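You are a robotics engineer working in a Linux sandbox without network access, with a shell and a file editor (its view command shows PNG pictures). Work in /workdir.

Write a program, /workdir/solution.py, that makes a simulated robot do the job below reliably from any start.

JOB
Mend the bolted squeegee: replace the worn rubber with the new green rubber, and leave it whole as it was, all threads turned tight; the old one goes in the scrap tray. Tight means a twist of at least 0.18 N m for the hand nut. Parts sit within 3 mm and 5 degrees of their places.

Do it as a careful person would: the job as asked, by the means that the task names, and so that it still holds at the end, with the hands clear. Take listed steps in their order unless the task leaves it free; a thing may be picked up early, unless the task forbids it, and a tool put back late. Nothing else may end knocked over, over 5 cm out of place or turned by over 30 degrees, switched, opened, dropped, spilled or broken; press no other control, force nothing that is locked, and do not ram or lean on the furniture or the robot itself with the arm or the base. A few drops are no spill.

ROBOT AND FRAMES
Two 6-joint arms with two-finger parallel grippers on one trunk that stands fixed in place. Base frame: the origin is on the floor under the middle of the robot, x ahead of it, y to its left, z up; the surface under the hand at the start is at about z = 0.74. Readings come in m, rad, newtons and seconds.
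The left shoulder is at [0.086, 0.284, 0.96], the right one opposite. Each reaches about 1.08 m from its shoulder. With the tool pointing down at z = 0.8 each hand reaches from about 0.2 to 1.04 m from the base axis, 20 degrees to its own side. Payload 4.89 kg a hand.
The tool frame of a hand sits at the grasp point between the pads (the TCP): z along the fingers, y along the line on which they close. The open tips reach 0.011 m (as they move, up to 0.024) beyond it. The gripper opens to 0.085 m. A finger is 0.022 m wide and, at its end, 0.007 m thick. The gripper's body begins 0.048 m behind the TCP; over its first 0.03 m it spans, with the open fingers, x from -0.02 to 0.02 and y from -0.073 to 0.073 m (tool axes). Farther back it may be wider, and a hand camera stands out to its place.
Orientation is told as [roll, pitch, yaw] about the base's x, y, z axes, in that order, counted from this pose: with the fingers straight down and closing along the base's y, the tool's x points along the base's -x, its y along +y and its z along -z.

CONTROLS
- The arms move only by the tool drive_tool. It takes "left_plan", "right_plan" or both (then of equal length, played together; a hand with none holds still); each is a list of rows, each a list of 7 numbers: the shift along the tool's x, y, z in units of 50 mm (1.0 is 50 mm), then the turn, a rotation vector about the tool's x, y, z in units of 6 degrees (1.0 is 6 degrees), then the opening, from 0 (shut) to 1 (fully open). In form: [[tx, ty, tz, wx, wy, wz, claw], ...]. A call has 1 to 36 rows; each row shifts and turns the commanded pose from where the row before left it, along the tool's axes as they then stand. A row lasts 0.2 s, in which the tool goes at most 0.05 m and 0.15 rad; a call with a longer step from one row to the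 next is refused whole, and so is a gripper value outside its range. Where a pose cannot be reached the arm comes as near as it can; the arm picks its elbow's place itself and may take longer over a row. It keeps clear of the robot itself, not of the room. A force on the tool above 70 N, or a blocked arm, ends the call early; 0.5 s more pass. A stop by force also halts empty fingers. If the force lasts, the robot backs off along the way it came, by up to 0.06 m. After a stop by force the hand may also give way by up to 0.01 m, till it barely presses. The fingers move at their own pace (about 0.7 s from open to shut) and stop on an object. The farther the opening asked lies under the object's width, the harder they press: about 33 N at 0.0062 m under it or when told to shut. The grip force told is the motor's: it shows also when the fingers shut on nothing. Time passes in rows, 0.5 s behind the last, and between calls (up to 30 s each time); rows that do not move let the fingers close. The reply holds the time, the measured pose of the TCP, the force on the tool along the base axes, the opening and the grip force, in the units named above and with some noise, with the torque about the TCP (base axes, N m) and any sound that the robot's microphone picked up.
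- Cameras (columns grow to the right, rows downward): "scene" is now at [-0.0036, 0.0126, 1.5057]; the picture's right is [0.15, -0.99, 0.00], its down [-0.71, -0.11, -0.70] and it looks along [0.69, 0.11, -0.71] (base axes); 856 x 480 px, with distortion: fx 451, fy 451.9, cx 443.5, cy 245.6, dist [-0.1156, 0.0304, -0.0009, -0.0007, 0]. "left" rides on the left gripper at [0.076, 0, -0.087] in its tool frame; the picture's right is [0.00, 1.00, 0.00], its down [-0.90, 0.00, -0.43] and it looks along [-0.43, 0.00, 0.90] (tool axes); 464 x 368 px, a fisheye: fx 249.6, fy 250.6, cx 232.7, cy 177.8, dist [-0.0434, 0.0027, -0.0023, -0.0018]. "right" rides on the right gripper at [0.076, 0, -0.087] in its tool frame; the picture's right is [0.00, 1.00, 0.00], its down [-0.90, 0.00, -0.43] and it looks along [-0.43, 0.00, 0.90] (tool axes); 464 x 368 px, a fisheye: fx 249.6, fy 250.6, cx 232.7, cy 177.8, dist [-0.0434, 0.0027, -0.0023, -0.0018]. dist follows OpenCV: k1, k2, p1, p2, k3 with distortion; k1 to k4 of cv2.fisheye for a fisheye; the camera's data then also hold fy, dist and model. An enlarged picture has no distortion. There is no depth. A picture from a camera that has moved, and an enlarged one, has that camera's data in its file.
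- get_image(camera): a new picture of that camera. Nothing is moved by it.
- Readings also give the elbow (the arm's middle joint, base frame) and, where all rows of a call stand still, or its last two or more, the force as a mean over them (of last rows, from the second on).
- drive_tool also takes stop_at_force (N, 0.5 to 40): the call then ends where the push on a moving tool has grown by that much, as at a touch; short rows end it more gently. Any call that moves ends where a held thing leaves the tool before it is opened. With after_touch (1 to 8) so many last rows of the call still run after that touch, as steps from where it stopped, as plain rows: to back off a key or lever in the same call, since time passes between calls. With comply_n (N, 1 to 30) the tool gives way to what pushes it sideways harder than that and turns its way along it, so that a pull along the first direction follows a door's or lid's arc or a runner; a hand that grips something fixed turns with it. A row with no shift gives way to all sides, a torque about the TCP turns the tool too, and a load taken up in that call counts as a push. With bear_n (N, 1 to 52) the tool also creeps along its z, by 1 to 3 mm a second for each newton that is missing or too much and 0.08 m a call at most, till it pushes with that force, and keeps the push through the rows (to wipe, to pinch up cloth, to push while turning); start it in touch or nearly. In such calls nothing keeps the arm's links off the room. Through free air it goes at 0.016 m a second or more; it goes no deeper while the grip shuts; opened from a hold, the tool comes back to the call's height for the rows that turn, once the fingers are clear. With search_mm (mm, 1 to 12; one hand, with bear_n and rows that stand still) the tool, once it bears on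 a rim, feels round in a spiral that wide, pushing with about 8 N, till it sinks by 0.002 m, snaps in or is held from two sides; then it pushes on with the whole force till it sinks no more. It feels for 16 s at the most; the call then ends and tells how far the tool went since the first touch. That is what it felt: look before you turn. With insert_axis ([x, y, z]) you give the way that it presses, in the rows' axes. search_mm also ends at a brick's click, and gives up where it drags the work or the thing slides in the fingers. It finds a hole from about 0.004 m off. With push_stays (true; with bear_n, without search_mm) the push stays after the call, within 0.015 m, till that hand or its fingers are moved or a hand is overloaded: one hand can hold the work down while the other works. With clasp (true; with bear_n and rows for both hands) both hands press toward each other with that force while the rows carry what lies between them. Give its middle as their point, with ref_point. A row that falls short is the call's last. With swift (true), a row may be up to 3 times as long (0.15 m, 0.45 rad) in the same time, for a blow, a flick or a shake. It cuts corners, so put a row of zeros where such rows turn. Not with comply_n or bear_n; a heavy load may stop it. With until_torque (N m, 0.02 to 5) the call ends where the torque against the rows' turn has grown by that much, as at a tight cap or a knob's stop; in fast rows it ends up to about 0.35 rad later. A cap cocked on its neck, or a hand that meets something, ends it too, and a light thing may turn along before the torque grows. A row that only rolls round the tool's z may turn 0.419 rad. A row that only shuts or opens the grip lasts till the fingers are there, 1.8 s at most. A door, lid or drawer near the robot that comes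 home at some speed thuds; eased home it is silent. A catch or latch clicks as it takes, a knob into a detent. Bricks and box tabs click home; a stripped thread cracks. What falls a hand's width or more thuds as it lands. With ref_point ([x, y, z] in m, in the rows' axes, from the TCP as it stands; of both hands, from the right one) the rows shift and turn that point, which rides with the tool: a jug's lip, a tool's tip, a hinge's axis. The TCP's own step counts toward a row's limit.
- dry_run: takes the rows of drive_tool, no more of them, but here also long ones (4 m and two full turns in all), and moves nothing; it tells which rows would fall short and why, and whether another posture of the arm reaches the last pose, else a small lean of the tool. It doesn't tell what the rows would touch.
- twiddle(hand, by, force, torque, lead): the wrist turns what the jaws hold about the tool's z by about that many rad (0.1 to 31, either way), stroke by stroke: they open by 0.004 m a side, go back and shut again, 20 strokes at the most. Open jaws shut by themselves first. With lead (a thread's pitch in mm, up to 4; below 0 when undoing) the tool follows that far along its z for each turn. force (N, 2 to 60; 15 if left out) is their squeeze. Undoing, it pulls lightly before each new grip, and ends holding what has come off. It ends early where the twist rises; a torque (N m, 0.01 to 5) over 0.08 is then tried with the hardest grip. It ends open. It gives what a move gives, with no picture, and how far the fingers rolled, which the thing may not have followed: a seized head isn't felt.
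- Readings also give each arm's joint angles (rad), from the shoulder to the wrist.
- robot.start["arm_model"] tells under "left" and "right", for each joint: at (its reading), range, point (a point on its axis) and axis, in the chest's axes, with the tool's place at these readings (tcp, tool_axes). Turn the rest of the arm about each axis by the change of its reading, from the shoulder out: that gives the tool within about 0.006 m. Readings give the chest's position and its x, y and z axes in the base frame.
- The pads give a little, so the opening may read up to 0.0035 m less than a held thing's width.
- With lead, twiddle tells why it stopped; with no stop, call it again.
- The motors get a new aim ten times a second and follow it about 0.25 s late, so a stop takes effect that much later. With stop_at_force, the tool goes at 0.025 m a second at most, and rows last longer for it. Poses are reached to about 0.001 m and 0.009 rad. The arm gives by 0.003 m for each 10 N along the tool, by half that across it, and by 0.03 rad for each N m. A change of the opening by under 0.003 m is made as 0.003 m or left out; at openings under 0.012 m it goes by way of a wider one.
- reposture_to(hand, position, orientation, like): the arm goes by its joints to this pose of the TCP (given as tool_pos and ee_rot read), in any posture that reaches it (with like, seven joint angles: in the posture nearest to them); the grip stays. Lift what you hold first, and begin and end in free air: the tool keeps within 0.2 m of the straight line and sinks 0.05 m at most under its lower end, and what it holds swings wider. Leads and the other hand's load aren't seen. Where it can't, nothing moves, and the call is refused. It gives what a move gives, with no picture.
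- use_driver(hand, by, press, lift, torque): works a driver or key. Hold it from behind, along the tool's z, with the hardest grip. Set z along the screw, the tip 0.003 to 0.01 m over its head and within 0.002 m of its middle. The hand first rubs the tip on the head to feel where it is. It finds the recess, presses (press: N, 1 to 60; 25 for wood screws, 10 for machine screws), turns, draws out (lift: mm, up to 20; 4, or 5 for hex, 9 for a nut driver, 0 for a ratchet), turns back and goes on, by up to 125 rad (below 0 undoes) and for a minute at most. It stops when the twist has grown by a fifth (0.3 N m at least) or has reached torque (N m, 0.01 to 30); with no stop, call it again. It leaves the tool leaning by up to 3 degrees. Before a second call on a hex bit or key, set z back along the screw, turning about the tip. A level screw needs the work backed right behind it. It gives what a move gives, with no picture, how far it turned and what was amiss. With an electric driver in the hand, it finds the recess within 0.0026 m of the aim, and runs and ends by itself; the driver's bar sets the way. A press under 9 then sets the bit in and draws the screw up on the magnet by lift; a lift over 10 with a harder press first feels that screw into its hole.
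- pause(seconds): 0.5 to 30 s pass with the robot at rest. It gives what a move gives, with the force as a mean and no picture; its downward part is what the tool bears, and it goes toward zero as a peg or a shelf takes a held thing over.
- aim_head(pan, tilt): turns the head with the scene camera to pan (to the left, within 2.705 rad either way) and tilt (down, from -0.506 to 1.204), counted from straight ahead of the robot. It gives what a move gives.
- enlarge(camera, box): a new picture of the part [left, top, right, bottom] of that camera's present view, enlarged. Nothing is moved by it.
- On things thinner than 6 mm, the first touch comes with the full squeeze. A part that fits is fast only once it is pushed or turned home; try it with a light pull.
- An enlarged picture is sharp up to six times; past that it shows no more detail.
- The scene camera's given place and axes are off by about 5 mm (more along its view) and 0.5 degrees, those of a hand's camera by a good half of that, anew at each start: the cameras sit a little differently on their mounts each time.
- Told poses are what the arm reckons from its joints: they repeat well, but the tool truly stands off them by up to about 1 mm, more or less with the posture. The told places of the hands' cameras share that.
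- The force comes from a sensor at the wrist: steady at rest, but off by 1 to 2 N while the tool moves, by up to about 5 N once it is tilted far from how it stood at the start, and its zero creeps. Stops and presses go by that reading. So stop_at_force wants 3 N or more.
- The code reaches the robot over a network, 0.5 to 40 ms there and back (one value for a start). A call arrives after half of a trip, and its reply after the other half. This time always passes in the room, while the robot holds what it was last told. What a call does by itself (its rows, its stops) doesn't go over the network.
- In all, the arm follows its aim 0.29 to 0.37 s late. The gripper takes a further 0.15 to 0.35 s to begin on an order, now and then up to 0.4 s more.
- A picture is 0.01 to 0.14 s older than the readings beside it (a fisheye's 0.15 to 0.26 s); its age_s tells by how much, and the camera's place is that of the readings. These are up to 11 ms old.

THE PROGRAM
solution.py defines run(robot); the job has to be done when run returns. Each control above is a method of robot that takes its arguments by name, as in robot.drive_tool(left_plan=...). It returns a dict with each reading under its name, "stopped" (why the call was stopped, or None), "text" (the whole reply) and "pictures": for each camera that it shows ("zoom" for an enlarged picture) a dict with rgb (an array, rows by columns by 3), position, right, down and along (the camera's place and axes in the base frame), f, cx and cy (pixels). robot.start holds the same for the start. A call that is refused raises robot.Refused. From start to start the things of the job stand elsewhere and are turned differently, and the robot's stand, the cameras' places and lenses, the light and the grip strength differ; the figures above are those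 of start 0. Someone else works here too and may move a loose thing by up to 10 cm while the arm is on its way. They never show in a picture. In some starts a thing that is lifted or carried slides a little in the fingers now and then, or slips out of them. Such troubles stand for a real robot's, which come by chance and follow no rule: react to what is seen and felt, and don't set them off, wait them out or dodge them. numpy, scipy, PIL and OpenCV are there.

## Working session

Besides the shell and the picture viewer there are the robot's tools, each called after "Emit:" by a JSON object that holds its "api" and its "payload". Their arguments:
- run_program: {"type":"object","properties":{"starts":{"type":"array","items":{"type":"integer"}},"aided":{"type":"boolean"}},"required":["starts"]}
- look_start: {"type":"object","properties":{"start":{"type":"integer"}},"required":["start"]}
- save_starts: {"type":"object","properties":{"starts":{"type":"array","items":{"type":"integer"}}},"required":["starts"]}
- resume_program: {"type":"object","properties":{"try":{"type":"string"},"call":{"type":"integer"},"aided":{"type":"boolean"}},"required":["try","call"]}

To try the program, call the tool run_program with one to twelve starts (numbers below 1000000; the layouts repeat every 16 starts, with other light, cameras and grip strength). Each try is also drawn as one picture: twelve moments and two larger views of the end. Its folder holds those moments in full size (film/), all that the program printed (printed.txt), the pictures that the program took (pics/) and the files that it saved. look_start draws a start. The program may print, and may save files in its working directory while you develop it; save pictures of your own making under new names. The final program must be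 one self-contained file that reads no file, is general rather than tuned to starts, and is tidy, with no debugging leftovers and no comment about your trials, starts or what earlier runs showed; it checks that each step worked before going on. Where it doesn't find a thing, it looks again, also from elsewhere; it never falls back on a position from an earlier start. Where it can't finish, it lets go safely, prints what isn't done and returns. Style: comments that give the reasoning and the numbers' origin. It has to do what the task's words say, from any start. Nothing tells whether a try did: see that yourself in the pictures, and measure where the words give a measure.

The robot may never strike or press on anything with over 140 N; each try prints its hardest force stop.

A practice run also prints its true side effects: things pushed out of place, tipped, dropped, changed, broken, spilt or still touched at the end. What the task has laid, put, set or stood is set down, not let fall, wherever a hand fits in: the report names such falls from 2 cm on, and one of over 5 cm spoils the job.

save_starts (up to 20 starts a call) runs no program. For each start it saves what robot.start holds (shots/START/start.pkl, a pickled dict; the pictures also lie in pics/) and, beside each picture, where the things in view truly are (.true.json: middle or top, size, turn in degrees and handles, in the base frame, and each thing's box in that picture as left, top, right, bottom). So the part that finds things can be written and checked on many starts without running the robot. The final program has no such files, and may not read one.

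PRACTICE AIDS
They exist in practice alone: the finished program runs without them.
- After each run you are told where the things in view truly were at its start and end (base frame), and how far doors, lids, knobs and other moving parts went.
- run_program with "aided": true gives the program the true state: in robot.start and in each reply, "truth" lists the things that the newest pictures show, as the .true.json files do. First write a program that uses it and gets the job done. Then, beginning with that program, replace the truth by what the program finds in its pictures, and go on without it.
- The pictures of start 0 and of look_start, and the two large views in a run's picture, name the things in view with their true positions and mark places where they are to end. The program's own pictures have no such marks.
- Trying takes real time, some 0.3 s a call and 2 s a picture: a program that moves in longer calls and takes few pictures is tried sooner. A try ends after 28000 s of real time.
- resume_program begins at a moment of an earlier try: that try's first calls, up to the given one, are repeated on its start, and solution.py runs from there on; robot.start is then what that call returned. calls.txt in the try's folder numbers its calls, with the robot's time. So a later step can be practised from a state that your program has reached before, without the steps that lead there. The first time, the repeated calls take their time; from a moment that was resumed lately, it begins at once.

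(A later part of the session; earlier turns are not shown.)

```bash
cd /workdir; cat src/c_vision.py src/d_hand.py
```

```text
# ---------------------------------------------------------------------------
# Seeing
# ---------------------------------------------------------------------------

def behind(box, eye, points, grow):
    """Which of the points the box, grown by so much, hides from the eye (slab test)."""
    rays = points - eye
    rays = np.where(np.abs(rays) < 1e-9, 1e-9, rays)
    low, high = (box[0] - grow - eye) / rays, (box[1] + grow - eye) / rays
    enter, leave = np.minimum(low, high).max(axis=1), np.maximum(low, high).min(axis=1)
    return (enter < leave) & (enter < 1) & (leave > 0)


def sample(image, pixels):
    pixels = pixels.astype(np.float32)
    return cv2.remap(image, pixels[..., 0], pixels[..., 1], cv2.INTER_LINEAR, borderMode=cv2.BORDER_REPLICATE)


class View:
    """One picture with its camera, and maps of how much each pixel looks like each colour."""

    def __init__(self, picture, mount_error=None):
        self.lens = picture
        self.told = pose_of(picture["position"], np.array([picture[k] for k in ("right", "down", "along")]).T)
        self.told[:3, :3] = turn(turn_of(self.told[:3, :3]))
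        self.pose = self.told if mount_error is None else self.told @ mount_error
        self.tool = None   # pose of the hand that carries the camera
        self.gripper = []  # (pose, box) of that hand's fingers and body
        self.screens = []  # the same of all that may stand in the way
        self.rgb = cv2.GaussianBlur(picture["rgb"].astype(np.float32), (0, 0), 0.6)

        # Log colour ratios, counted from those of the wooden top, do not change with light,
        # shadow or colour cast.  As (red/green, blue/green) they are about: handle (-0.5, 0.8),
        # new rubber (-1.0, -0.2), tray (0.9, 0.2), steel and nuts (-0.2, 0.3), old rubber (0.1, -0.1).
        log = np.log(self.rgb + 6)
        a, b, light = log[..., 0] - log[..., 1], log[..., 2] - log[..., 1], log[..., 1]
        wood = (a > 0) & (a < 0.3) & (b > -0.5) & (b < -0.18) & (light > 3.5)
        if wood.any():
            a, b, light = a - np.median(a[wood]), b - np.median(b[wood]), light - np.median(light[wood])
        blue, green, red = ramp(b, 0.38, 0.6), ramp(-a - 2 * b, 0.15, 0.55), ramp(a, 0.3, 0.7)
        cool = ramp(b - a, 0.12, 0.36) * (1 - green)
        wood = 1 - ramp(np.hypot(a, b), 0.08, 0.16)
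        # The tray's blurred outline, red mixed with wood, looks brown for 3 px.  The old rubber has a band of
        # paint stains, up to 25 px wide, between its brown top and its brown edge; the red ones are under 15 px.
        tray = cv2.morphologyEx(ramp(a, 0.3, 0.5), cv2.MORPH_OPEN, np.ones((15, 15)))
        outline = cv2.dilate(tray, np.ones((7, 7)))
        brown = ramp(a - b, 0.06, 0.17) * (1 - red) * (1 - outline)
        stained = cv2.morphologyEx(brown, cv2.MORPH_CLOSE, np.ones((25, 25)))
        stained = np.maximum(stained, cv2.dilate(stained, np.ones((9, 9))) * outline)
        brown = np.maximum(brown, stained * (1 - wood) * (1 - tray))
        self.maps = {"blue": blue, "green": green, "red": red, "cool": cool, "grey": cool * (1 - blue), "wood": wood,
                     "dark": cool * (1 - blue) * ramp(-light, 0.05, 0.4), "brown": brown}
        # A fisheye's picture is black outside its circle.
        lit = cv2.morphologyEx((picture["rgb"].max(axis=2) > 3).astype(np.uint8), cv2.MORPH_CLOSE, np.ones((5, 5)))
        self.lit = cv2.erode(lit, np.ones((7, 7)), borderValue=0) > 0

    def project(self, points, pose=None):
        local = carried(inv(self.pose if pose is None else pose), points)
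        depth = np.maximum(local[..., 2], 1e-4)
        x, y = local[..., 0] / depth, local[..., 1] / depth
        lens, r2 = self.lens, np.minimum(x * x + y * y, 1e4) + 1e-12
        k = lens.get("dist")
        if lens.get("model") == "fisheye":
            t = np.arctan(np.sqrt(r2))
            scale = t * (1 + k[0] * t ** 2 + k[1] * t ** 4 + k[2] * t ** 6 + k[3] * t ** 8) / np.sqrt(r2)
            x, y = x * scale, y * scale
        elif k is not None:
            scale = 1 + k[0] * r2 + k[1] * r2 ** 2 + k[4] * r2 ** 3
            x, y = (x * scale + 2 * k[2] * x * y + k[3] * (r2 + 2 * x * x),
                    y * scale + k[2] * (r2 + 2 * y * y) + 2 * k[3] * x * y)
        pixels = np.stack([lens["cx"] + lens["f"] * x, lens["cy"] + lens.get("fy", lens["f"]) * y], axis=-1)
        return np.clip(pixels, -1e4, 1e4)

    def shows(self, points):
        """Which of the points lie in the picture with nothing known in front of them."""
        column, row = np.round(self.project(points)).astype(int).T
        seen = self.lit[np.clip(row, 0, len(self.lit) - 1), np.clip(column, 0, self.lit.shape[1] - 1)]
        for pose, box in self.screens:
            into = inv(pose)
            seen &= ~behind(box, carried(into, self.pose[:3, 3]), carried(into, points), 1.5 * MM)
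        return seen

    def plan(self, colour, centre, span, cell):
        """A colour map laid flat on the level through centre: (values, what is seen, places)."""
        steps = np.arange(-round(span / cell), round(span / cell) + 1) * cell
        places = np.stack([*np.meshgrid(steps, steps), np.zeros((len(steps),) * 2)], axis=-1) + centre
        seen = self.shows(places.reshape(-1, 3)).reshape(places.shape[:2]).astype(np.float32)
        return sample(self.maps[colour], self.project(places)) * seen, seen, places


def find(view, prism, near, span):
    """Rough places of a prism near a point of its underside's level: [(score, pose)], best first.

    A box of its size is slid and turned over the flat colour map.  The score is the
    share of the box in that colour, less what spills over into a 10 mm rim round it."""
    size, middle = prism.box[1] - prism.box[0], prism.box.mean(axis=0)
    small = size[0] < 0.05
    cell = 1.5 * MM if small else 3 * MM
    height = middle[2] if small else prism.top - prism.rounding
    values, seen, places = view.plan(prism.colour, near + height * UP, span + size[0] / 2, cell)
    inner = [int(s / cell) // 2 * 2 + 1 for s in size[:2] * (0.8 if small else 1)]
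    outer = [int((s + 0.02) / cell) // 2 * 2 + 1 for s in size[:2]]
    shape, centre = values.shape, (len(values) - 1) / 2
    best, best_yaw = np.full(shape, -1.0), np.zeros(shape)
    for degrees in ([0] if small else range(0, 180, 3)):
        spin = cv2.getRotationMatrix2D((centre, centre), degrees, 1)
        colour, known = cv2.warpAffine(values, spin, shape), cv2.warpAffine(seen, spin, shape)
        inside = cv2.blur(colour, inner)
        rim = (cv2.blur(colour, outer) * np.prod(outer) - inside * np.prod(inner)) / (np.prod(outer) - np.prod(inner))
        score = inside - 0.5 * (cv2.blur(known, inner) - inside) - rim
        score = cv2.warpAffine(score, spin, shape, flags=cv2.WARP_INVERSE_MAP | cv2.INTER_LINEAR)
        best_yaw[score > best] = math.radians(degrees)
        best = np.maximum(best, score)
    best[norm(places[..., :2] - near[:2], axis=-1) > span] = -1
    found = []
    while len(found) < 5 and best.max() > 0.2:
        peak = np.unravel_index(best.argmax(), shape)
        found.append((best[peak], level(places[peak] - height * UP, best_yaw[peak]) @ pose_of(-middle * [1, 1, 0])))
        best[norm(places - places[peak], axis=-1) < size[0] * (0.8 if small else 0.25)] = -1
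    return found


# points: in the part's frame; pixels, normals: in the picture, the normals outward;
# names: which edge each point is on; feet: whether at the foot of a wall;
# rim: whether on the outline of the part's colour; outer: whether on its silhouette.
Edges = namedtuple("Edges", "points pixels normals names feet rim outer")


def edges(view, shape, pose):
    """The edges of a part that a view should show."""
    eye = carried(inv(pose), view.pose[:3, 3])
    found = []
    for index, prism in enumerate(shape):
        flat = np.column_stack([prism.points, np.zeros(len(prism.points))])
        normal = np.column_stack([prism.normals, np.zeros(len(flat))])
        tangent, r = np.cross(UP, normal), prism.rounding
        # A wall that faces the eye shows its foot, and its top edge unless that is rounded.
        facing = (np.sum(normal * (eye - flat), axis=1) > 0) & (prism.top > prism.bottom)
        coloured = facing & (prism.colour in WALLS)
        for foot, keep, rim in ((False, ~facing | (r == 0), ~coloured), (True, facing, coloured)):
            core = flat - r * normal + (prism.bottom + r if foot else prism.top - r) * UP
            out = unit(np.cross(tangent, eye - core))
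            found.append([a[keep] for a in (core + r * out, tangent, out, index * 8 + foot * 4 + prism.sides,
                                            np.full(len(flat), foot), rim & (index == 0), (facing == foot) & (index == 0))])
    points, along, outward, names, feet, rim, outer = map(np.concatenate, zip(*found))
    seen = view.shows(carried(pose, points))
    for index, prism in enumerate(shape):
        if prism.box is not None:
            seen &= (names // 8 == index) | ~behind(prism.box, eye, points, -max(0.3 * MM, 0.3 * prism.rounding))
    pixels = view.project(carried(pose, points))
    normals = unit(view.project(carried(pose, points + 0.1 * MM * along)) - pixels)[:, ::-1] * [1, -1]
    normals *= np.sign(np.sum(normals * (view.project(carried(pose, points + 0.1 * MM * outward)) - pixels), axis=1))[:, None]
    return Edges(*(a[seen] for a in (points, pixels, normals, names, feet, rim, outer)))


def edge_offsets(view, shown, reach, colour=None):
    """How far along its normal each edge point is really seen (px), and how clearly (0 to 1).

    With a colour it is where that colour ends; without, the sharpest change of any kind."""
    if not len(shown.points):
        return np.zeros(0), np.zeros(0)
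    half = 5 if colour else 1  # half-pixel steps on either side that are compared
    steps = np.arange(-round(2 * reach) - half, round(2 * reach) + half + 1) * 0.5
    pixels = shown.pixels[:, None] + steps[:, None] * shown.normals[:, None]
    if colour:
        line = np.where(shown.feet[:, None], sample(view.maps[WALLS.get(colour, colour)], pixels), sample(view.maps[colour], pixels))
    else:
        line = sample(view.rgb, pixels)
    count, offsets = len(steps) - 2 * half, steps[half + 1:-half - 1]
    change = sum(line[:, i:i + count] - line[:, 2 * half - i:2 * half - i + count] for i in range(half)) / half
    # Grain is 2 to 4 grey levels a pixel, so a change of 20 levels is a sure edge.
    change = change / 0.6 * shown.rim[:, None] if colour else norm(change, axis=-1) / 20
    before, here, after = change[:, :-2], change[:, 1:-1], change[:, 2:]
    peaks = np.where((here >= before) & (here > after), here, 0)
    pick = np.arange(len(pixels)), (peaks * np.exp(-0.5 * (offsets / (0.8 * reach)) ** 2)).argmax(axis=1)
    between = 0.25 * (before - after)[pick] / np.minimum((before - 2 * here + after)[pick], -1e-6)
    return offsets[pick[1]] + np.clip(between, -0.25, 0.25), ramp(peaks[pick], 0.25, 1)


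def agreement(views, shape, pose):
    """How much of a part's outline the pictures show where it should be (the worse of its ends and
    its long sides; none if its top has the wrong colour), and whether both were in view.

    A wall may melt into the background or into the part's top, by shadow or by what it
    mirrors, so the better of the silhouette and the top's outline counts."""
    prism, found, total, inside = shape[0], np.zeros((2, 2)), np.zeros((2, 2)), []
    top = np.column_stack([prism.points - 7 * MM * prism.normals, np.full(len(prism.points), prism.top)])
    for view in views:
        shown = edges(view, shape, pose)
        (wide, coloured), (close, sharp) = edge_offsets(view, shown, 3.0, prism.colour), edge_offsets(view, shown, 2.0)
        hits = ((coloured > 0.3) & (np.abs(wide) < 1.5)) | ((sharp > 0.3) & (np.abs(close) < 1))
        for way, outline in enumerate((shown.outer, shown.outer if prism.rounding else shown.names < 4)):
            kinds = shown.names[outline] // 2 % 2
            found[way] += np.bincount(kinds, hits[outline], 2)
            total[way] += np.bincount(kinds, minlength=2)
        points = carried(pose, top)
        inside.extend(sample(view.maps[prism.colour], view.project(points)[None])[0][view.shows(points)])
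    if total.max(axis=1).min() < 10 or len(inside) < 5 or np.mean(inside) < 0.3:
        return 0.0, False
    return np.where(total >= 6, found / np.maximum(total, 1), 1).min(axis=1).max(), total[0].min() >= 6


# share, whole: see agreement(); mount: the correction of the camera's pose.
Fit = namedtuple("Fit", "pose share whole mount")


def fit(views, shape, guess, freedom, reach, mount_freedom=np.zeros(6)):
    """Move a part from a guess, by about its freedom at most, till its edges lie on the pictures'.

    The colour's outline, which cannot be mistaken, is matched first, from reach pixels
    away (0 leaves that out).  Then all edges are matched to the brightness, which is sharper."""
    scale = np.concatenate([freedom, mount_freedom])
    free, state, cameras = np.flatnonzero(scale), np.zeros(12), [view.pose for view in views]
    colour = shape[0].colour
    stages = [(max(4.0, share * reach), colour) for share in (1, 0.6, 0.3) if reach]
    for distance, by in stages + [(2.5, None), (2.0, None)]:
        matches, weights = [], []
        for view in views:
            shown = edges(view, shape, nudged(guess, state[:6]))
            offsets, clear = edge_offsets(view, shown, distance, by)
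            matches.append((shown.points, shown.pixels + offsets[:, None] * shown.normals, shown.normals))
            # Points on one edge share their errors: a whole edge is worth about 8 of them.
            weights.extend(clear * np.minimum(1, 8 / np.bincount(shown.names, minlength=1)[shown.names]))

        def misses(trial):
            pose = nudged(guess, trial[:6])
            return np.concatenate([np.sum((view.project(carried(pose, points), nudged(camera, trial[6:])) - seen) * normals, axis=1)
                                   for view, camera, (points, seen, normals) in zip(views, cameras, matches)])

        miss, step = misses(state), np.zeros(len(free))
        slopes = np.column_stack([(misses(state + 1e-3 * scale[i] * np.eye(12)[i]) - miss) / 1e-3 for i in free])
        # Least squares with Cauchy weights of shrinking width; a good point is off by about half a pixel.
        for width in np.geomspace(distance, max(0.5, distance / 8), 6):
            weight = np.array(weights) / (1 + ((miss + slopes @ step) / width) ** 2) / 0.5 ** 2
            step = -np.linalg.solve(slopes.T @ (slopes * weight[:, None]) + np.eye(len(free)),
                                    slopes.T @ (weight * miss) + state[free] / scale[free])
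        state[free] += step * scale[free]
        for view, camera in zip(views, cameras):
            view.pose = nudged(camera, state[6:])
    pose = nudged(guess, state[:6])
    result = Fit(pose, *agreement(views, shape, pose), nudged(np.eye(4), state[6:]))
    for view, camera in zip(views, cameras):
        view.pose = camera
    return result


def likeliest(views, shape, poses):
    """The pose at which the most of a part's edges lie on edges of the pictures."""
    def score(pose):
        marks = [edge_offsets(view, edges(view, shape, pose), 2.0) for view in views]
        return sum(np.sum(clear * np.exp(-offsets ** 2) - 0.3) for offsets, clear in marks)
    return max(poses, key=score)


# ---------------------------------------------------------------------------
# Moving
# ---------------------------------------------------------------------------

DOWN = np.diag([-1.0, 1.0, -1.0])  # the tool's axes at zero roll, pitch and yaw
OPEN = 0.085
WRIST_RANGE = 2.9                  # the last joint stops at 3.05 rad either way


def corners(box):
    return np.array([[x, y, z] for x in box[:, 0] for y in box[:, 1] for z in box[:, 2]])


def apart(first, second, box):
    """How far a box's corners lie apart in two poses, at most."""
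    return norm(carried(first, corners(box)) - carried(second, corners(box)), axis=1).max()


def uprighted(tool, share=1.0):
    """The tool's pose with a share of its tilt, and 27 degrees at most: any more, and the wrist nears the table."""
    excess = tilt_of(tool) - min(0.47, share * tilt_of(tool))
    return pose_of(tool[:3, 3], turn(excess * unit(np.cross(tool[:3, 2], -UP))) @ tool[:3, :3])


class Hand:
    """One arm.  It keeps the commanded pose itself, since rows count from there."""

    def __init__(self, robot, side):
        self.robot, self.side, self.sign = robot, side, 1 if side == "left" else -1
        self.read(robot.start)
        self.aim, self.opening = self.pose, min(self.gap, OPEN)
        self.mount = inv(self.pose) @ View(robot.start["pictures"][side]).told
        self.mount_error = None
        self.load = None   # the part in the fingers
        self.grasp = None  # its pose in the tool frame
        self.width = None  # the gap at which the fingers shut on it

    def read(self, reply):
        side = self.side
        self.pose = pose_of(reply[side + "_tool_pos"], Rotation.from_euler("xyz", reply[side + "_ee_rot"]).as_matrix() @ DOWN)
        self.gap = reply[side + "_finger_gap"]
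        self.force = np.array(reply.get(side + "_mean force", reply[side + "_force"]))
        self.twist = reply[side + "_torque"][2]  # positive where a clockwise turn is resisted
        self.reply = reply

    # The arm model gives: first axis at (0.06, +-0.42), shoulder at z 0.96, upper arm and
    # forearm 0.817 together, wrist offsets 0.127 sideways and 0.1 outward, 0.242 on to the TCP.

    def arm_plane(self, pose):
        """The heading of the arm's plane, and how far its two long links have to stretch."""
        wrist = carried(pose, [0, 0, -0.242]) - [0.06, 0.42 * self.sign, 0.96]
        heading = math.atan2(wrist[1], wrist[0]) + self.sign * math.asin(0.127 / max(norm(wrist[:2]), 0.127))
        outward = np.array([math.cos(heading), math.sin(heading), 0])
        wrist -= 0.1 * unit(np.cross(pose[:3, 2], np.cross(UP, outward)))
        return heading, math.hypot(wrist @ outward, wrist[2])

    def wrist(self, pose):
        """The angle of the last joint at a pose, counted like a yaw."""
        return wrap(yaw_of(pose) + math.pi - self.arm_plane(pose)[0])

    def with_wrist(self, pose, angle):
        return nudged(pose, [0, 0, 0, 0, 0, self.wrist(pose) - angle])

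    def reaches(self, pose):
        return self.arm_plane(pose)[1] < 0.809  # the elbow keeps a little bend

    def leaned(self, pose, headroom=0.01, axis=None):
        """The pose, leaned outward about the TCP just enough to be reached, and so much higher too."""
        heading = self.arm_plane(pose)[0]
        sideways = np.array([math.sin(heading), -math.cos(heading), 0])
        axis = sideways if axis is None else axis * np.sign(axis @ sideways)
        for lean in np.arange(0, 0.7, 0.01):
            tried = pose_of(pose[:3, 3], turn(lean * axis) @ pose[:3, :3])
            if self.reaches(shifted(tried, headroom * UP)):
                return tried
        raise GiveUp(f"the {self.side} hand cannot reach {np.round(pose[:3, 3], 2)}")

    def drive(self, steps, **stops):
        """Run (pose, opening) steps, one a row.  Tells whether they were stopped early."""
        stopped = False
        for first in range(0, len(steps), 36):
            rows = []
            for pose, self.opening in steps[first:first + 36]:
                step = inv(self.aim) @ pose
                rows.append([*map(float, step[:3, 3] / 0.05), *map(float, turn_of(step[:3, :3]) / math.radians(6)),
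                             float(self.opening / OPEN)])
                self.aim = pose
            reply = self.robot.drive_tool(**{self.side + "_plan": rows}, **stops)
            self.read(reply)
            stopped = bool(reply["stopped"])
            if stopped:
                self.aim = self.pose
                break
        # The pads give by up to 3.5 mm, and a part that was taken askew settles a little.
        if self.load and (self.gap < 0.8 * self.width - 2 * MM or "left the tool" in (self.reply["stopped"] or "")):
            raise Lost(f"the {self.load.name} slipped out of the fingers")
        return stopped

    def line(self, start, end, pace, opening=None):
        """Steps along a straight line, pace metres a row, turning the way the wrist has room for."""
        opening = self.opening if opening is None else opening
        spin = self.wrist(end) - self.wrist(start) + wrap(self.arm_plane(end)[0] - self.arm_plane(start)[0])
        rest = turn_of((turn(spin * UP) @ start[:3, :3]).T @ end[:3, :3])
        shift = end[:3, 3] - start[:3, 3]
        count = math.ceil(max(norm(shift) / pace, (abs(spin) + norm(rest)) / 0.13, 1))
        return [(pose_of(start[:3, 3] + t * shift, turn(t * spin * UP) @ start[:3, :3] @ turn(t * rest)), opening)
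                for t in np.arange(1, count + 1) / count]

    def move(self, target, pace, opening=None, rest=0, **stops):
        """Go straight to a pose; rows of rest let the arm settle, and average the force."""
        steps = self.line(self.aim, target, pace, opening)
        return self.drive(steps + steps[-1:] * rest, **stops)

    def roll(self, angle, pace, opening, lead=0.0, start=None):
        """Steps that turn the tool clockwise about its axis and sink it by lead each turn."""
        count = math.ceil(max(abs(angle) / pace, 1))
        start = self.aim if start is None else start
        return [(nudged(start, [0, 0, lead * a / (2 * math.pi), 0, 0, a]), opening)
                for a in angle * np.arange(1, count + 1) / count]

    def grip(self, opening):
        self.drive([(self.aim, opening)])

    def close_gently(self, idle):
        """Shut 4 mm at a time, by 24 mm at most.  Tells whether that caught something.

        Tilted fingers dive as they close, so the hand gives way to any push over 6 N, by about
        as much as it bends the arm (0.2 mm for each N)."""
        for _ in range(6):
            push = self.force - idle
            eased = shifted(self.aim, push * 0.2 * MM * (norm(push) > 6))
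            self.drive([(eased, self.opening), (eased, max(0.0, self.opening - 4 * MM))])
            LOG("  close", round(self.opening * 1000), round(self.gap * 1000, 1), self.force - idle)
            if self.gap > self.opening + 3.5 * MM:
                # 7 mm more give the full squeeze, yet no deep dive should a wide part tip between the pads.
                self.grip(self.gap - 7 * MM if self.gap > 0.02 else 0.0)
                return True
        return False

    def overhang(self, pose):
        """How far the fingers, or what they hold, hang below the TCP at a pose."""
        lowest = min(carried(pose, corners(box))[:, 2].min() for box in gripper_boxes(0.04))
        if self.load:
            lowest = min(lowest, carried(pose @ self.grasp, corners(self.load.box))[:, 2].min())
        return pose[2, 3] - lowest

    def hanging(self, pose, z):
        """The pose, raised or lowered till the lowest of the fingers and what they hold is at a level."""
        return at_height(pose, z + self.overhang(pose))

    def travel(self, target, clear, opening=None):
        """Up till everything is over the level clear, across, and straight down to the target."""
        pace = 0.02 if self.load else 0.04
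        height = max(clear + max(self.overhang(self.aim), self.overhang(target)), target[2, 3])
        stopped = False
        if self.aim[2, 3] < height - 8 * MM:
            stopped = self.move(self.leaned(at_height(self.aim, height), 0), pace / 2)
        above = self.leaned(at_height(target, height), 0)
        stopped = stopped or self.move(above, pace, opening)
        stopped = stopped or self.move(target, max(3 * MM, (height - target[2, 3]) / 4), rest=2)
        if stopped:
            raise GiveUp(f"the {self.side} arm was stopped on its way: {self.reply['stopped']}")
        if norm(self.pose[:3, 3] - target[:3, 3]) > 2.5 * MM:
            self.aim = self.pose
            self.move(target, 0.01, rest=2)

    def home_in(self, target, arm):
        """Bring the reading itself to a pose, as judged so far from the TCP.  The joints move in steps
        of about 1 mm and 0.4 degrees, so that half a step is as near as they come."""
        aim = target
        for _ in range(4):
            self.move(aim, 3 * MM, rest=1)
            shift, spin = target[:3, 3] - self.pose[:3, 3], wrap(yaw_of(target) - yaw_of(self.pose))
            if norm(shift[:2]) + abs(spin) * arm < 0.5 * MM:
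                break
            aim = pose_of(aim[:3, 3] + 0.7 * shift, turn(0.7 * spin * UP) @ aim[:3, :3])

    def look(self):
        """A picture from the hand's camera, with the tool's pose as the picture tells it."""
        view = View(self.robot.get_image(camera=self.side)["pictures"][self.side], self.mount_error)
        view.tool = view.told @ inv(self.mount)
        view.screens = view.gripper = [(view.tool, box) for box in gripper_boxes(self.gap)]
        return view
```

```bash
cd /workdir; sed -n 1,430p src/e_job.py
```

```text
# ---------------------------------------------------------------------------
# The job
# ---------------------------------------------------------------------------

PITCH = 1 * MM       # of the M6 studs
NUT_OPENING = 0.036  # 5 mm of room on either side of a nut

# How far a fit may move a part: along its x, y, z, and about them.
LYING = np.array([0.01, 0.01, 0, 0, 0, 0.1])
LOOSE = np.array([0.02, 0.02, 0.02, 0.25, 0.25, 0.2])
HELD_STRIP = np.array([0.005, 0.0007, 0.004, 0.005, 0.08, 0.01])
HELD_NUT = np.array([0.003, 0.003, 0, 0, 0, 0.1])
MOUNT = np.array([0.004] * 3 + [0.008] * 3)

# (height, roll) of a part that fell: on the table, on the rubber or the tray, on top of the studs, or leaning on them.
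FALLEN = ((0, 0), (0.015, 0), (0.033, 0), (0.02, 0.9), (0.02, -0.9))


class Part:
    def __init__(self, name, shape, seat=(0, 0, 0)):
        self.name, self.shape, self.box = name, shape, shape[0].box
        self.is_nut, self.is_rubber = shape is NUT, shape is GREEN or shape is WORN
        squeeze = 0.96 if self.is_rubber else 1  # the grip narrows rubber by 2 mm
        self.held_shape = [prism._replace(points=prism.points * [1, squeeze]) for prism in shape]
        self.size = self.box[1] - self.box[0]
        self.seat = pose_of(np.multiply(seat, MM))  # its place on the squeegee
        self.half_turn = level(self.box.sum(axis=0) * [1, 1, 0], math.pi)  # about its middle
        self.pose = None


def lobe_turns(pose):
    """A nut's pose at all its turns: the lobes repeat every 72 degrees."""
    return [pose @ level([0, 0, 0], angle) for angle in np.radians(range(-36, 36, 8))]


def squared(grasp, by_edge=False):
    """A strip's pose in the tool frame as the flat pads force it: between them, and parallel to them."""
    along, pads = unit(grasp[:3, 0] * [1, 0, 1]), np.array([0, np.sign(grasp[1, 2 if by_edge else 1]), 0])
    across = np.cross(pads, along) if by_edge else pads
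    return pose_of(grasp[:3, 3] * [1, 0, 1], np.column_stack([along, across, np.cross(along, across)]))


class Job:
    def __init__(self, robot):
        self.robot = robot
        self.left, self.right = Hand(robot, "left"), Hand(robot, "right")
        self.table = 0.74  # as the task gives it, until it is felt
        self.squeegee, self.tray = Part("squeegee", HANDLE), Part("scrap tray", TRAY)
        self.worn, self.green = Part("worn rubber", WORN, (0, -11, 7)), Part("green rubber", GREEN, (0, -11, 7))
        self.bar = Part("clamp bar", BAR, (0, 0, 15))
        self.nuts = [Part(f"hand nut {n + 1}", NUT, (x, 0, 25)) for n, x in enumerate(STUDS)]
        self.parts = [self.squeegee, self.tray, self.worn, self.green, self.bar, *self.nuts]
        self.stack = [self.worn, self.bar, *self.nuts]  # what sits on the studs
        self.bare = self.places = None                  # map of the bare table

    @property
    def clear(self):
        """A level 5 mm over the highest thing that is passed: a nut on its stud."""
        return self.table + 46 * MM

    def note(self, part, pose):
        part.pose = pose
        if part is self.squeegee:
            for rider in self.stack:
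                rider.pose = pose @ rider.seat

    def other_nuts(self, part):
        """The parts that look just like this one."""
        return [nut for nut in self.nuts if part.is_nut and nut is not part]

    # -- finding things -----------------------------------------------------

    def park(self, hand):
        """Out to the side, where the hand hides nothing from the head camera."""
        hand.travel(pose_of([0.52, 0.52 * hand.sign, self.table + 0.25], DOWN), self.clear)

    def candidates(self, view, part, near, span):
        """Rough poses of a part in a view, best first."""
        # The other nuts are blanked out, with 8 mm to spare for the head camera's errors.
        view.screens = view.gripper + [(nut.pose, nut.box + [[-8 * MM], [8 * MM]]) for nut in self.other_nuts(part)]
        poses = [pose for _, pose in find(view, part.shape[0], near, span)]
        if part is self.squeegee:
            # The blue grip looks the same from both sides; the plate lies where the wood is covered.
            plate = np.array([[x, y, 7] for x in range(-100, 101, 10) for y in (-10, 0, 10, 20)]) * MM
            poses = [min((pose, pose @ part.half_turn),
                         key=lambda p: sample(view.maps["wood"], view.project(carried(p, plate))[None]).mean())
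                     for pose in poses]
        elif part.pose is not None:
            poses = [max((pose, pose @ part.half_turn), key=lambda p: p[:3, 0] @ part.pose[:3, 0]) for pose in poses]
        return poses

    def survey(self, parts, near, span, choice=0):
        """Find parts with the head camera, turning the head for those that it does not see."""
        pan, tilt = self.robot.start["head pan, tilt"]
        missing = list(parts)
        for aside in (0, 0.35, -0.35):
            if aside or self.bare is not None:
                self.robot.aim_head(pan=pan + aside, tilt=tilt)
            view = View(self.robot.get_image(camera="scene")["pictures"]["scene"])
            if self.bare is None:
                wood, _, self.places = view.plan("wood", near, span, 0.01)
                self.bare = cv2.medianBlur((wood > 0.5).astype(np.uint8), 3)
            for part in list(missing):
                poses = self.candidates(view, part, near, span)
                if poses:
                    self.note(part, poses[choice % len(poses)])
                    missing.remove(part)
            if not missing:
                return
        raise GiveUp("cannot find the " + " or the ".join(part.name for part in missing))

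    def measure(self, views, part, guess, freedom, reach=14.0, mount_freedom=np.zeros(6)):
        """Fit a part to views, leaving out what the other parts hide."""
        known = part.pose
        if part is self.squeegee:
            self.note(part, guess)
        for view in views:
            view.screens = view.gripper + [(other.pose, other.box) for other in self.parts
                                           if other.name not in (part.name, self.tray.name) and other.pose is not None]
        self.note(part, known)
        found = fit(views, part.shape, guess, freedom, reach, mount_freedom)
        if part.is_nut:
            found = fit(views, part.shape, likeliest(views, part.shape, lobe_turns(found.pose)), freedom, 5.0)
        DEBUG(self, views, part, found)
        return found

    def impossible(self, part, pose):
        """Whether a part would lie in the table, in another nut, or in the squeegee's plate, which looks much like the bar.

        A nut's height is seen to 1 mm.  Upside down, its knob is 4 mm lower, so that it seems to lie in the table."""
        x, y, z = carried(inv(self.squeegee.pose) @ pose, corners(part.box * [0, 1, 1])).T
        (_, front, _), (end, back, top) = HANDLE[1].box
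        in_plate = np.any((np.abs(x) < end) & (front < y) & (y < back) & (z < top - 4 * MM)) and not part.is_rubber
        in_nut = any(norm((nut.pose - pose)[:2, 3]) < 0.8 * nut.size[0] for nut in self.other_nuts(part))
        return in_plate or in_nut or pose[2, 3] < self.table - (2 if part.is_nut else 4) * MM

    def recognise(self, hand, views, part, freedom, misses, reach=14.0):
        """Measure a part where it is thought to be, or else wherever the last view shows it best.

        A true fit mostly shows over 0.8 of the outline, a false one under 0.3.  Deep shadow can hide a
        whole side, so the more often a part was missed, the less of it has to show."""
        enough = max(0.35, 0.6 - 0.05 * misses)

        def measured(guesses):
            fits = [self.measure(views, part, guess, freedom, reach, MOUNT * (hand.mount_error is None)) for guess in guesses]
            return [found.pose for found in fits
                    if found.share > enough and found.whole and not (freedom[2] and self.impossible(part, found.pose))]

        poses = measured([part.pose])
        if not poses or freedom[2] and apart(poses[0], part.pose, part.box) > 8 * MM and not part.is_nut:
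            for height, roll in FALLEN if freedom[2] else FALLEN[:1]:
                if not roll or not (poses or part.is_nut):
                    near = at_height(part.pose, self.table + height)
                    guesses = [near] * bool(freedom[2]) + self.candidates(views[-1], part, near[:3, 3], 0.16)[:2]
                    poses += measured([nudged(guess, [0, 0, 0, roll, 0, 0]) for guess in guesses])
        if poses:
            self.note(part, likeliest(views, part.shape, poses))
        return bool(poses)

    def bar_stands(self, hand, views, near):
        """Whether the bar stands on its narrow side, as it may after a fall onto the studs; if so, note its pose."""
        standing = Part(self.bar.name, STANDING_BAR)
        standing.pose = near
        found = self.recognise(hand, views, standing, LOOSE, 0, 30.0) and standing.pose[2, 2] > 0.95
        if found:
            self.bar.pose = nudged(standing.pose, [0, 5 * MM, 12 * MM, math.pi / 2, 0, 0])
        return found

    def lies_tipped(self, views, nut):
        """Whether both views show something of a nut's size and colour at one place on the table; if so, note it."""
        near = np.array([*nut.pose[:2, 3], self.table + 0.01])  # its dark top is seen about 10 mm over its middle
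        seen = [pose[:3, 3] for view in views for pose in self.candidates(view, nut, near, 0.04)[:1]]
        found = len(seen) == 2 and norm(seen[0] - seen[1]) < 7 * MM
        if found:
            nut.pose = level([*np.mean(seen, axis=0)[:2], self.table], 0)
        return found

    def search(self, hand, part, attempt, last_seen):
        """A part is not where it was: look from higher up, from the other side, and with the head."""
        print(f"Looking for the {part.name}.")
        near = np.array([*last_seen[:2, 3], self.table])
        if attempt >= 2:
            if not hand.load:
                self.park(hand)
            return self.survey([part], near, 0.12 + 0.02 * attempt, attempt - 2)
        above = pose_of(near + (0.1 if hand.load else 0.18) * UP, DOWN)
        hand.travel(hand.leaned(hand.with_wrist(above, -1.2 * attempt)), self.clear)
        poses = self.candidates(hand.look(), part, near, 0.2)
        if poses:
            self.note(part, poses[0])

    def sight(self, hand, part, vantage, opening=None):
        """Measure a part that lies level, from the tool pose vantage(), until it is where it was thought."""
        misses, last_seen = 0, part.pose
        for _ in range(10):
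            before = part.pose
            hand.travel(vantage(), self.clear, opening)
            view = hand.look()
            if hand.load:
                hand.load.pose = view.tool @ hand.grasp
            if not self.recognise(hand, [view], part, LYING, misses):
                self.search(hand, part, misses, last_seen)
                misses += 1
            elif apart(before, part.pose, part.box) < 0.012:
                return view
        raise GiveUp(f"cannot make out the {part.name}")

    def over(self, hand, pose, height, spin=0.0, then=None):
        """The tool pose at a height over a part, closing across it: of the two ways round, the
        one that leaves the wrist more room, there and where the part is to go then."""
        grips = [pose_of([0, 0, height], turn((spin + half) * UP) @ DOWN) for half in (0, math.pi)]
        places = [pose] if then is None else [pose, then]
        return pose @ min(grips, key=lambda grip: max(abs(hand.wrist(place @ grip)) for place in places)
                          + 0.2 * abs(hand.wrist(pose @ grip) - hand.wrist(hand.aim)))

    def inspect(self, hand, part, then=None):
        """Measure a loose part's whole pose, however it lies, from across it and from along it."""
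        misses, last_seen = 0, part.pose
        for _ in range(10):
            flat, views = level(part.pose[:3, 3], yaw_of(part.pose)), []
            for height, spin in ((0.1, math.pi / 2), (0.075, 0)):
                hand.travel(hand.leaned(self.over(hand, flat, height, spin, None if spin else then)), self.clear, OPEN)
                views.append(hand.look())
            found = (self.recognise(hand, views, part, LOOSE, misses, 14.0 if part.is_nut else 30.0)
                     or part is self.bar and self.bar_stands(hand, views, flat))
            lies_level = found and tilt_of(part.pose) < 2 * MM / part.size[1]  # good to about a millimetre over its width
            if part.is_nut and not lies_level and self.lies_tipped(views, part):  # on its side it may pass for tilted
                self.tip_over(hand, part)
                last_seen = part.pose
                continue
            if not found:
                self.search(hand, part, misses, last_seen)
                misses += 1
                continue
            if part.is_rubber:  # its holes tell which way round it lies
                part.pose = likeliest(views, part.shape, [part.pose, part.pose @ part.half_turn])
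            if lies_level:
                part.pose = level(part.pose[:3, 3], yaw_of(part.pose))
                if abs(part.pose[2, 3] - self.table) < 2.5 * MM:  # the table was felt, which is surer
                    part.pose = self.measure(views, part, at_height(part.pose, self.table), LYING, 0).pose
            if apart(flat, level([*part.pose[:2, 3], flat[2, 3]], yaw_of(part.pose)), part.box) < 0.04:
                return views
        raise GiveUp(f"cannot make out the {part.name}")

    def feel_table(self):
        """Touch the bare table with shut fingers: all heights count from there."""
        hand = self.left
        spot = self.free_spot(self.nuts[0], self.squeegee.pose[:3, 3], [hand])
        hand.travel(pose_of(spot[:3, 3] + 0.055 * UP, DOWN), self.clear, 0.0)
        if not hand.move(at_height(hand.aim, self.table - 0.005), 1.7 * MM, stop_at_force=3):
            raise GiveUp("cannot feel the table")
        self.table = hand.pose[2, 3] - finger_reach(0)
        LOG("table", self.table, hand.force)
        for part in (self.squeegee, self.tray):
            self.note(part, at_height(part.pose, self.table))

    def calibrate(self, hand, part):
        """Learn how the camera really sits on the hand (it is told to about 3 mm only).

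        Seen with the wrist turned four ways, a part that lies still agrees with itself
        only for the right mounting."""
        for enough in (0.7, 0.55, 0.4):
            self.sight(hand, part, lambda: hand.leaned(self.over(hand, part.pose, 0.12)), OPEN)
            middle, views, mounts = carried(part.pose, part.box.mean(axis=0) * [0, 0.5, 0]), [], []
            first = (hand.wrist(hand.aim) + 0.9 * math.pi) % (math.pi / 2) - 0.9 * math.pi
            for quarter in range(4):
                for height, aside in ((0.105, 0.02), (0.075, -0.02))[::1 if quarter % 2 else -1]:
                    tool = hand.with_wrist(pose_of(middle + height * UP, DOWN), min(first + quarter * math.pi / 2, WRIST_RANGE))
                    hand.move(hand.leaned(nudged(tool, [0, aside, 0, 0, 0, 0])), 0.03, rest=3)
                    views.append(hand.look())
                    mounts.append(inv(hand.pose) @ views[-1].told)
            found = self.measure(views, part, part.pose, LYING, 20.0, MOUNT)
            if found.share > enough:
                hand.mount_error = found.mount if hand.mount_error is None else hand.mount_error @ found.mount
                hand.mount = pose_of(np.mean(mounts, axis=0)[:3, 3], Rotation.from_matrix(np.array(mounts)[:, :3, :3]).mean().as_matrix())
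                LOG("mount", hand.mount[:3, 3] * 1000, hand.mount_error[:3, 3] * 1000, np.degrees(turn_of(hand.mount_error[:3, :3])))
                return self.note(part, found.pose)
        raise GiveUp(f"the {hand.side} camera's pictures do not agree")

    def blot(self, cells, pose, box):
        """Strike what a box covers from a map of the table."""
        outline = np.round((carried(pose, corners(box)) - self.places[0, 0])[:, :2] / 0.01).astype(np.int32)
        cv2.fillConvexPoly(cells, cv2.convexHull(outline), 0)

    def free_spot(self, part, near, hands):
        """The bare place nearest to a point where a part can lie, lengthwise along y, with room for the fingers."""
        free = self.bare.copy()
        for other in self.parts:
            if other is not part and other.pose is not None:
                for prism in other.shape:
                    if prism.box is not None:
                        self.blot(free, other.pose, prism.box + [[-0.012], [0.012]])
        room = [int((part.size[0] + 0.06) / 0.02) * 2 + 1, int((part.size[1] + 0.08) / 0.02) * 2 + 1]
        spots = self.places[cv2.erode(free, np.ones(room), borderValue=0) > 0]
        for spot in spots[np.argsort(norm(spots - near, axis=1))]:
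            if spot[0] < self.squeegee.pose[0, 3] + 0.03 and all(hand.reaches(pose_of(spot + [0.03, 0, 0.15], DOWN)) for hand in hands):
                return level([*spot[:2], self.table], -math.pi / 2)
        raise GiveUp(f"no room on the table for the {part.name}")

    # -- taking and setting down ----------------------------------------------

    def tcp_height(self, part):
        """The TCP's height over a part's underside when the tips hold it just clear of what it lies on."""
        return finger_reach(part.size[1]) + (3.5 if part.is_nut else 1.5) * MM

    def over_stud(self, nut, height):
        """The tool over a stud, turned so that the camera has the blue grip in full view beneath it."""
        hand = self.left
        tool = self.squeegee.pose @ nut.seat @ pose_of([0, 0, height], turn(-math.pi / 2 * UP) @ DOWN)
        return hand.with_wrist(tool, np.clip(hand.wrist(tool), -WRIST_RANGE, WRIST_RANGE))

    def locate(self, hand, part, then=None):
        if part in self.stack:
            self.sight(hand, self.squeegee, lambda: hand.leaned(self.over(hand, part.pose, 0.075)), part.size[1] + 0.012)
        else:
            self.inspect(hand, part, then)

    def strip_grip(self, hand, part, then, along, by_edge):
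        """The tool's pose and opening for a strip, so far along it: by its sides, or by its upper edge."""
        section, facing = part.box * [0, 1, 1] + [along, 0, 0], part.pose
        if by_edge:
            upper = np.sign(part.pose[2, 1])
            section[:, 1] = upper * (part.size[1] / 2 - np.array([0.016, 0]))
            facing = nudged(facing, [0, 0, 0, -upper * math.pi / 2, 0, 0])
        # A little less tilted than the strip, the tool has its upper finger well down over the edge.
        tool = uprighted(self.over(hand, facing, 0.0, then=then), 0.75)
        _, across, deep = carried(inv(tool) @ part.pose, corners(section)).T
        opening = np.ptp(across) + 0.012
        tool = nudged(tool, [tool[:3, 0] @ (carried(part.pose, section.mean(axis=0)) - tool[:3, 3]), across.mean(),
                             deep.max() - self.tcp_height(part), 0, 0, 0])
        # With the tool tilted, the lower finger would reach the table first.
        tips = carried(tool, [[0, side * (opening / 2 + 7 * MM), finger_reach(opening)] for side in (-1, 1)])
        return nudged(tool, [0, 0, min(0.0, tips[:, 2].min() - self.table - MM), 0, 0, 0]), opening

    def pick(self, hand, part, then, attempt):
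        """Take a part that has just been measured, and lift it clear.

        Where the fingers found no room before, a nut is taken from another direction, and a strip midway
        between two holes.  A strip that leans steeply on something is pinched by its upper edge."""
        askew, narrowest = tilt_of(part.pose) > 0.06, part.size[1] - 5 * MM
        if part.is_nut:
            tool, opening = pose_of(part.pose[:3, 3] + self.tcp_height(part) * UP, DOWN), part.size[1] + 0.012
            # Leaning to reach it, the jaws stay level only with the wrist at zero.
            wrist = hand.wrist(hand.aim) if hand.reaches(shifted(tool, 0.04 * UP)) else 0.0
            tool = hand.with_wrist(tool, wrist - math.copysign(0.6 * (attempt % 5), wrist))
        else:
            along = part is self.bar and self.free_end(hand, attempt) or (0.0, 0.037, -0.037)[attempt % 4]
            by_edge = abs(part.pose[2, 1]) > math.sin(0.6 if attempt % 3 else 0.8)
            tool, opening = self.strip_grip(hand, part, then, along, by_edge)
            askew = askew or along != 0
            if askew:
                narrowest = part.size[2] - 3 * MM
        tool = hand.leaned(tool, 0.04)
        start = nudged(tool, [0, 0, -0.05 if askew else -0.035, 0, 0, 0])
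        if norm(start[:2, 3] - hand.aim[:2, 3]) > 0.01 or abs(hand.wrist(start) - hand.wrist(hand.aim)) > 0.2:
            hand.travel(start, self.clear + 0.015 * askew, opening)
        else:
            hand.move(start, 0.01, opening, rest=2)
        idle = hand.force
        hand.move(tool, 4 * MM, stop_at_force=5)
        if norm(hand.pose[:3, 3] - tool[:3, 3]) > 4 * MM:
            raise Lost(f"the fingers met something beside the {part.name}")
        if not askew:
            hand.grip(0.0)
        if askew and not hand.close_gently(idle) or not narrowest < hand.gap < part.size[1] + 3 * MM:
            raise Lost(f"the fingers did not close on the {part.name}")
        self.hold(hand, part)
        if part.is_nut:  # its height is known only while it stands on the table
            self.check_grasp(hand, hand.look())
        taken_at = hand.aim
        self.lift(hand)
        LOG("  weight", part.name, round(idle[2] - hand.force[2], 2), "gap", hand.gap, "attempt", attempt)
        # No part weighs over 2 N, and the reading is good to about 1 N.
        if idle[2] - hand.force[2] > 4.5:
            hand.move(taken_at, 3 * MM, stop_at_force=10)
            self.let_go(hand)
            raise Lost(f"the {part.name} is caught on something")
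        if askew:
            self.blot(self.bare, taken_at @ hand.grasp, part.box)  # something is in the way there
            self.put_aside(hand)
            raise Lost(f"the {part.name} was laid flat, to be taken squarely")
        if not part.is_nut:
            self.check_grasp(hand, hand.look())

    def hugs_tray(self, part):
        """Whether a strip lies flat so close to the tray that the open fingers would straddle its wall."""
        fingers = [[along, side * (part.size[1] / 2 + 0.016), 0] for along in (-0.05, 0.05) for side in (-1, 1)]
        inside = np.all(np.abs(carried(inv(self.tray.pose) @ part.pose, fingers)[:, :2]) < self.tray.box[1, :2], axis=1)
        return inside.any() and not inside.all() and carried(part.pose, corners(part.box))[:, 2].max() < self.table + 0.015

    def drag(self, hand, part, attempt):
        """Slide a strip that leaves the fingers no room away from its nearest neighbour, with shut fingers
        pressed on its top: sideways on the table, else lengthwise; if that does nothing, the other way."""
        on_table = carried(part.pose, corners(part.box))[:, 2].min() < self.table + 5 * MM
        away = min(((part.pose - other.pose)[:3, 3] for other in self.parts
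                    if not (other is part or other.is_nut or other in self.stack)), key=norm)
        way = unit(part.pose[:3, 1 if on_table else 0] * [1, 1, 0])
        way *= math.copysign(0.03 if on_table else 0.045, way @ away) * (-1 if attempt % 8 == 7 else 1)
        top = level(carried(part.pose, part.size[2] * UP), yaw_of(part.pose))
        tool = hand.leaned(self.over(hand, top, finger_reach(0)))
        hand.travel(shifted(tool, 0.025 * UP), self.clear + 0.015, 0.0)
        hand.move(shifted(tool, -8 * MM * UP), 1.5 * MM, stop_at_force=4)
        hand.move(shifted(hand.aim, -2.5 * MM * UP), 3 * MM)  # about 8 N, by the arm's give
        hand.move(shifted(hand.aim, way), 4 * MM, stop_at_force=15)
        raise Lost(f"the {part.name} was slid aside, to make room for the fingers")

    def free_end(self, hand, attempt):
        """In the groove between the rubber and the grip, no finger fits beside a fallen bar.  It is then taken
        by an end, which is first pushed out if under 15 mm of it stand out.  Gives that place along it, or else 0."""
        lying = inv(self.squeegee.pose) @ self.bar.pose
        x, y, _ = carried(lying, self.bar.box.mean(axis=0))
        in_groove = abs(x) < 0.075 and 0.018 < y < 0.036 and abs(lying[0, 0]) > 0.98
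        if in_groove and abs(x) > 0.015:
            # Half the squeegee, half a finger and 4 mm from the squeegee's middle.
            return math.copysign(max(0.09, 0.125 - abs(x)), x * lying[0, 0])
        if in_groove and attempt:
            # Half the bar, half a finger and 6 mm from its middle; mid-groove; 3.5 mm over the plate.
            tips = self.squeegee.pose @ pose_of([x - math.copysign(0.127, x), 0.026, 0.0105])
            tool = hand.leaned(self.over(hand, tips, finger_reach(0)), 0.04)
            hand.travel(shifted(tool, 0.04 * UP), self.clear + 0.015, 0.0)
            if not hand.move(tool, 3 * MM, stop_at_force=4):
                hand.move(shifted(tool, (math.copysign(0.046, x) - x) * tips[:3, 0]), 4 * MM, stop_at_force=15)
            self.sight(hand, self.squeegee, lambda: hand.leaned(self.over(hand, self.squeegee.pose, 0.1)), OPEN)
            raise Lost("the clamp bar was pushed out of the groove beside the grip")
        return 0.0

    def tip_over(self, hand, nut):
        """Give a nut that fell on its side or its top a quarter turn about the line on which the jaws close.

        It is taken with the tool leaning 32 degrees toward the camera, and laid down with it leaning 50 degrees
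```

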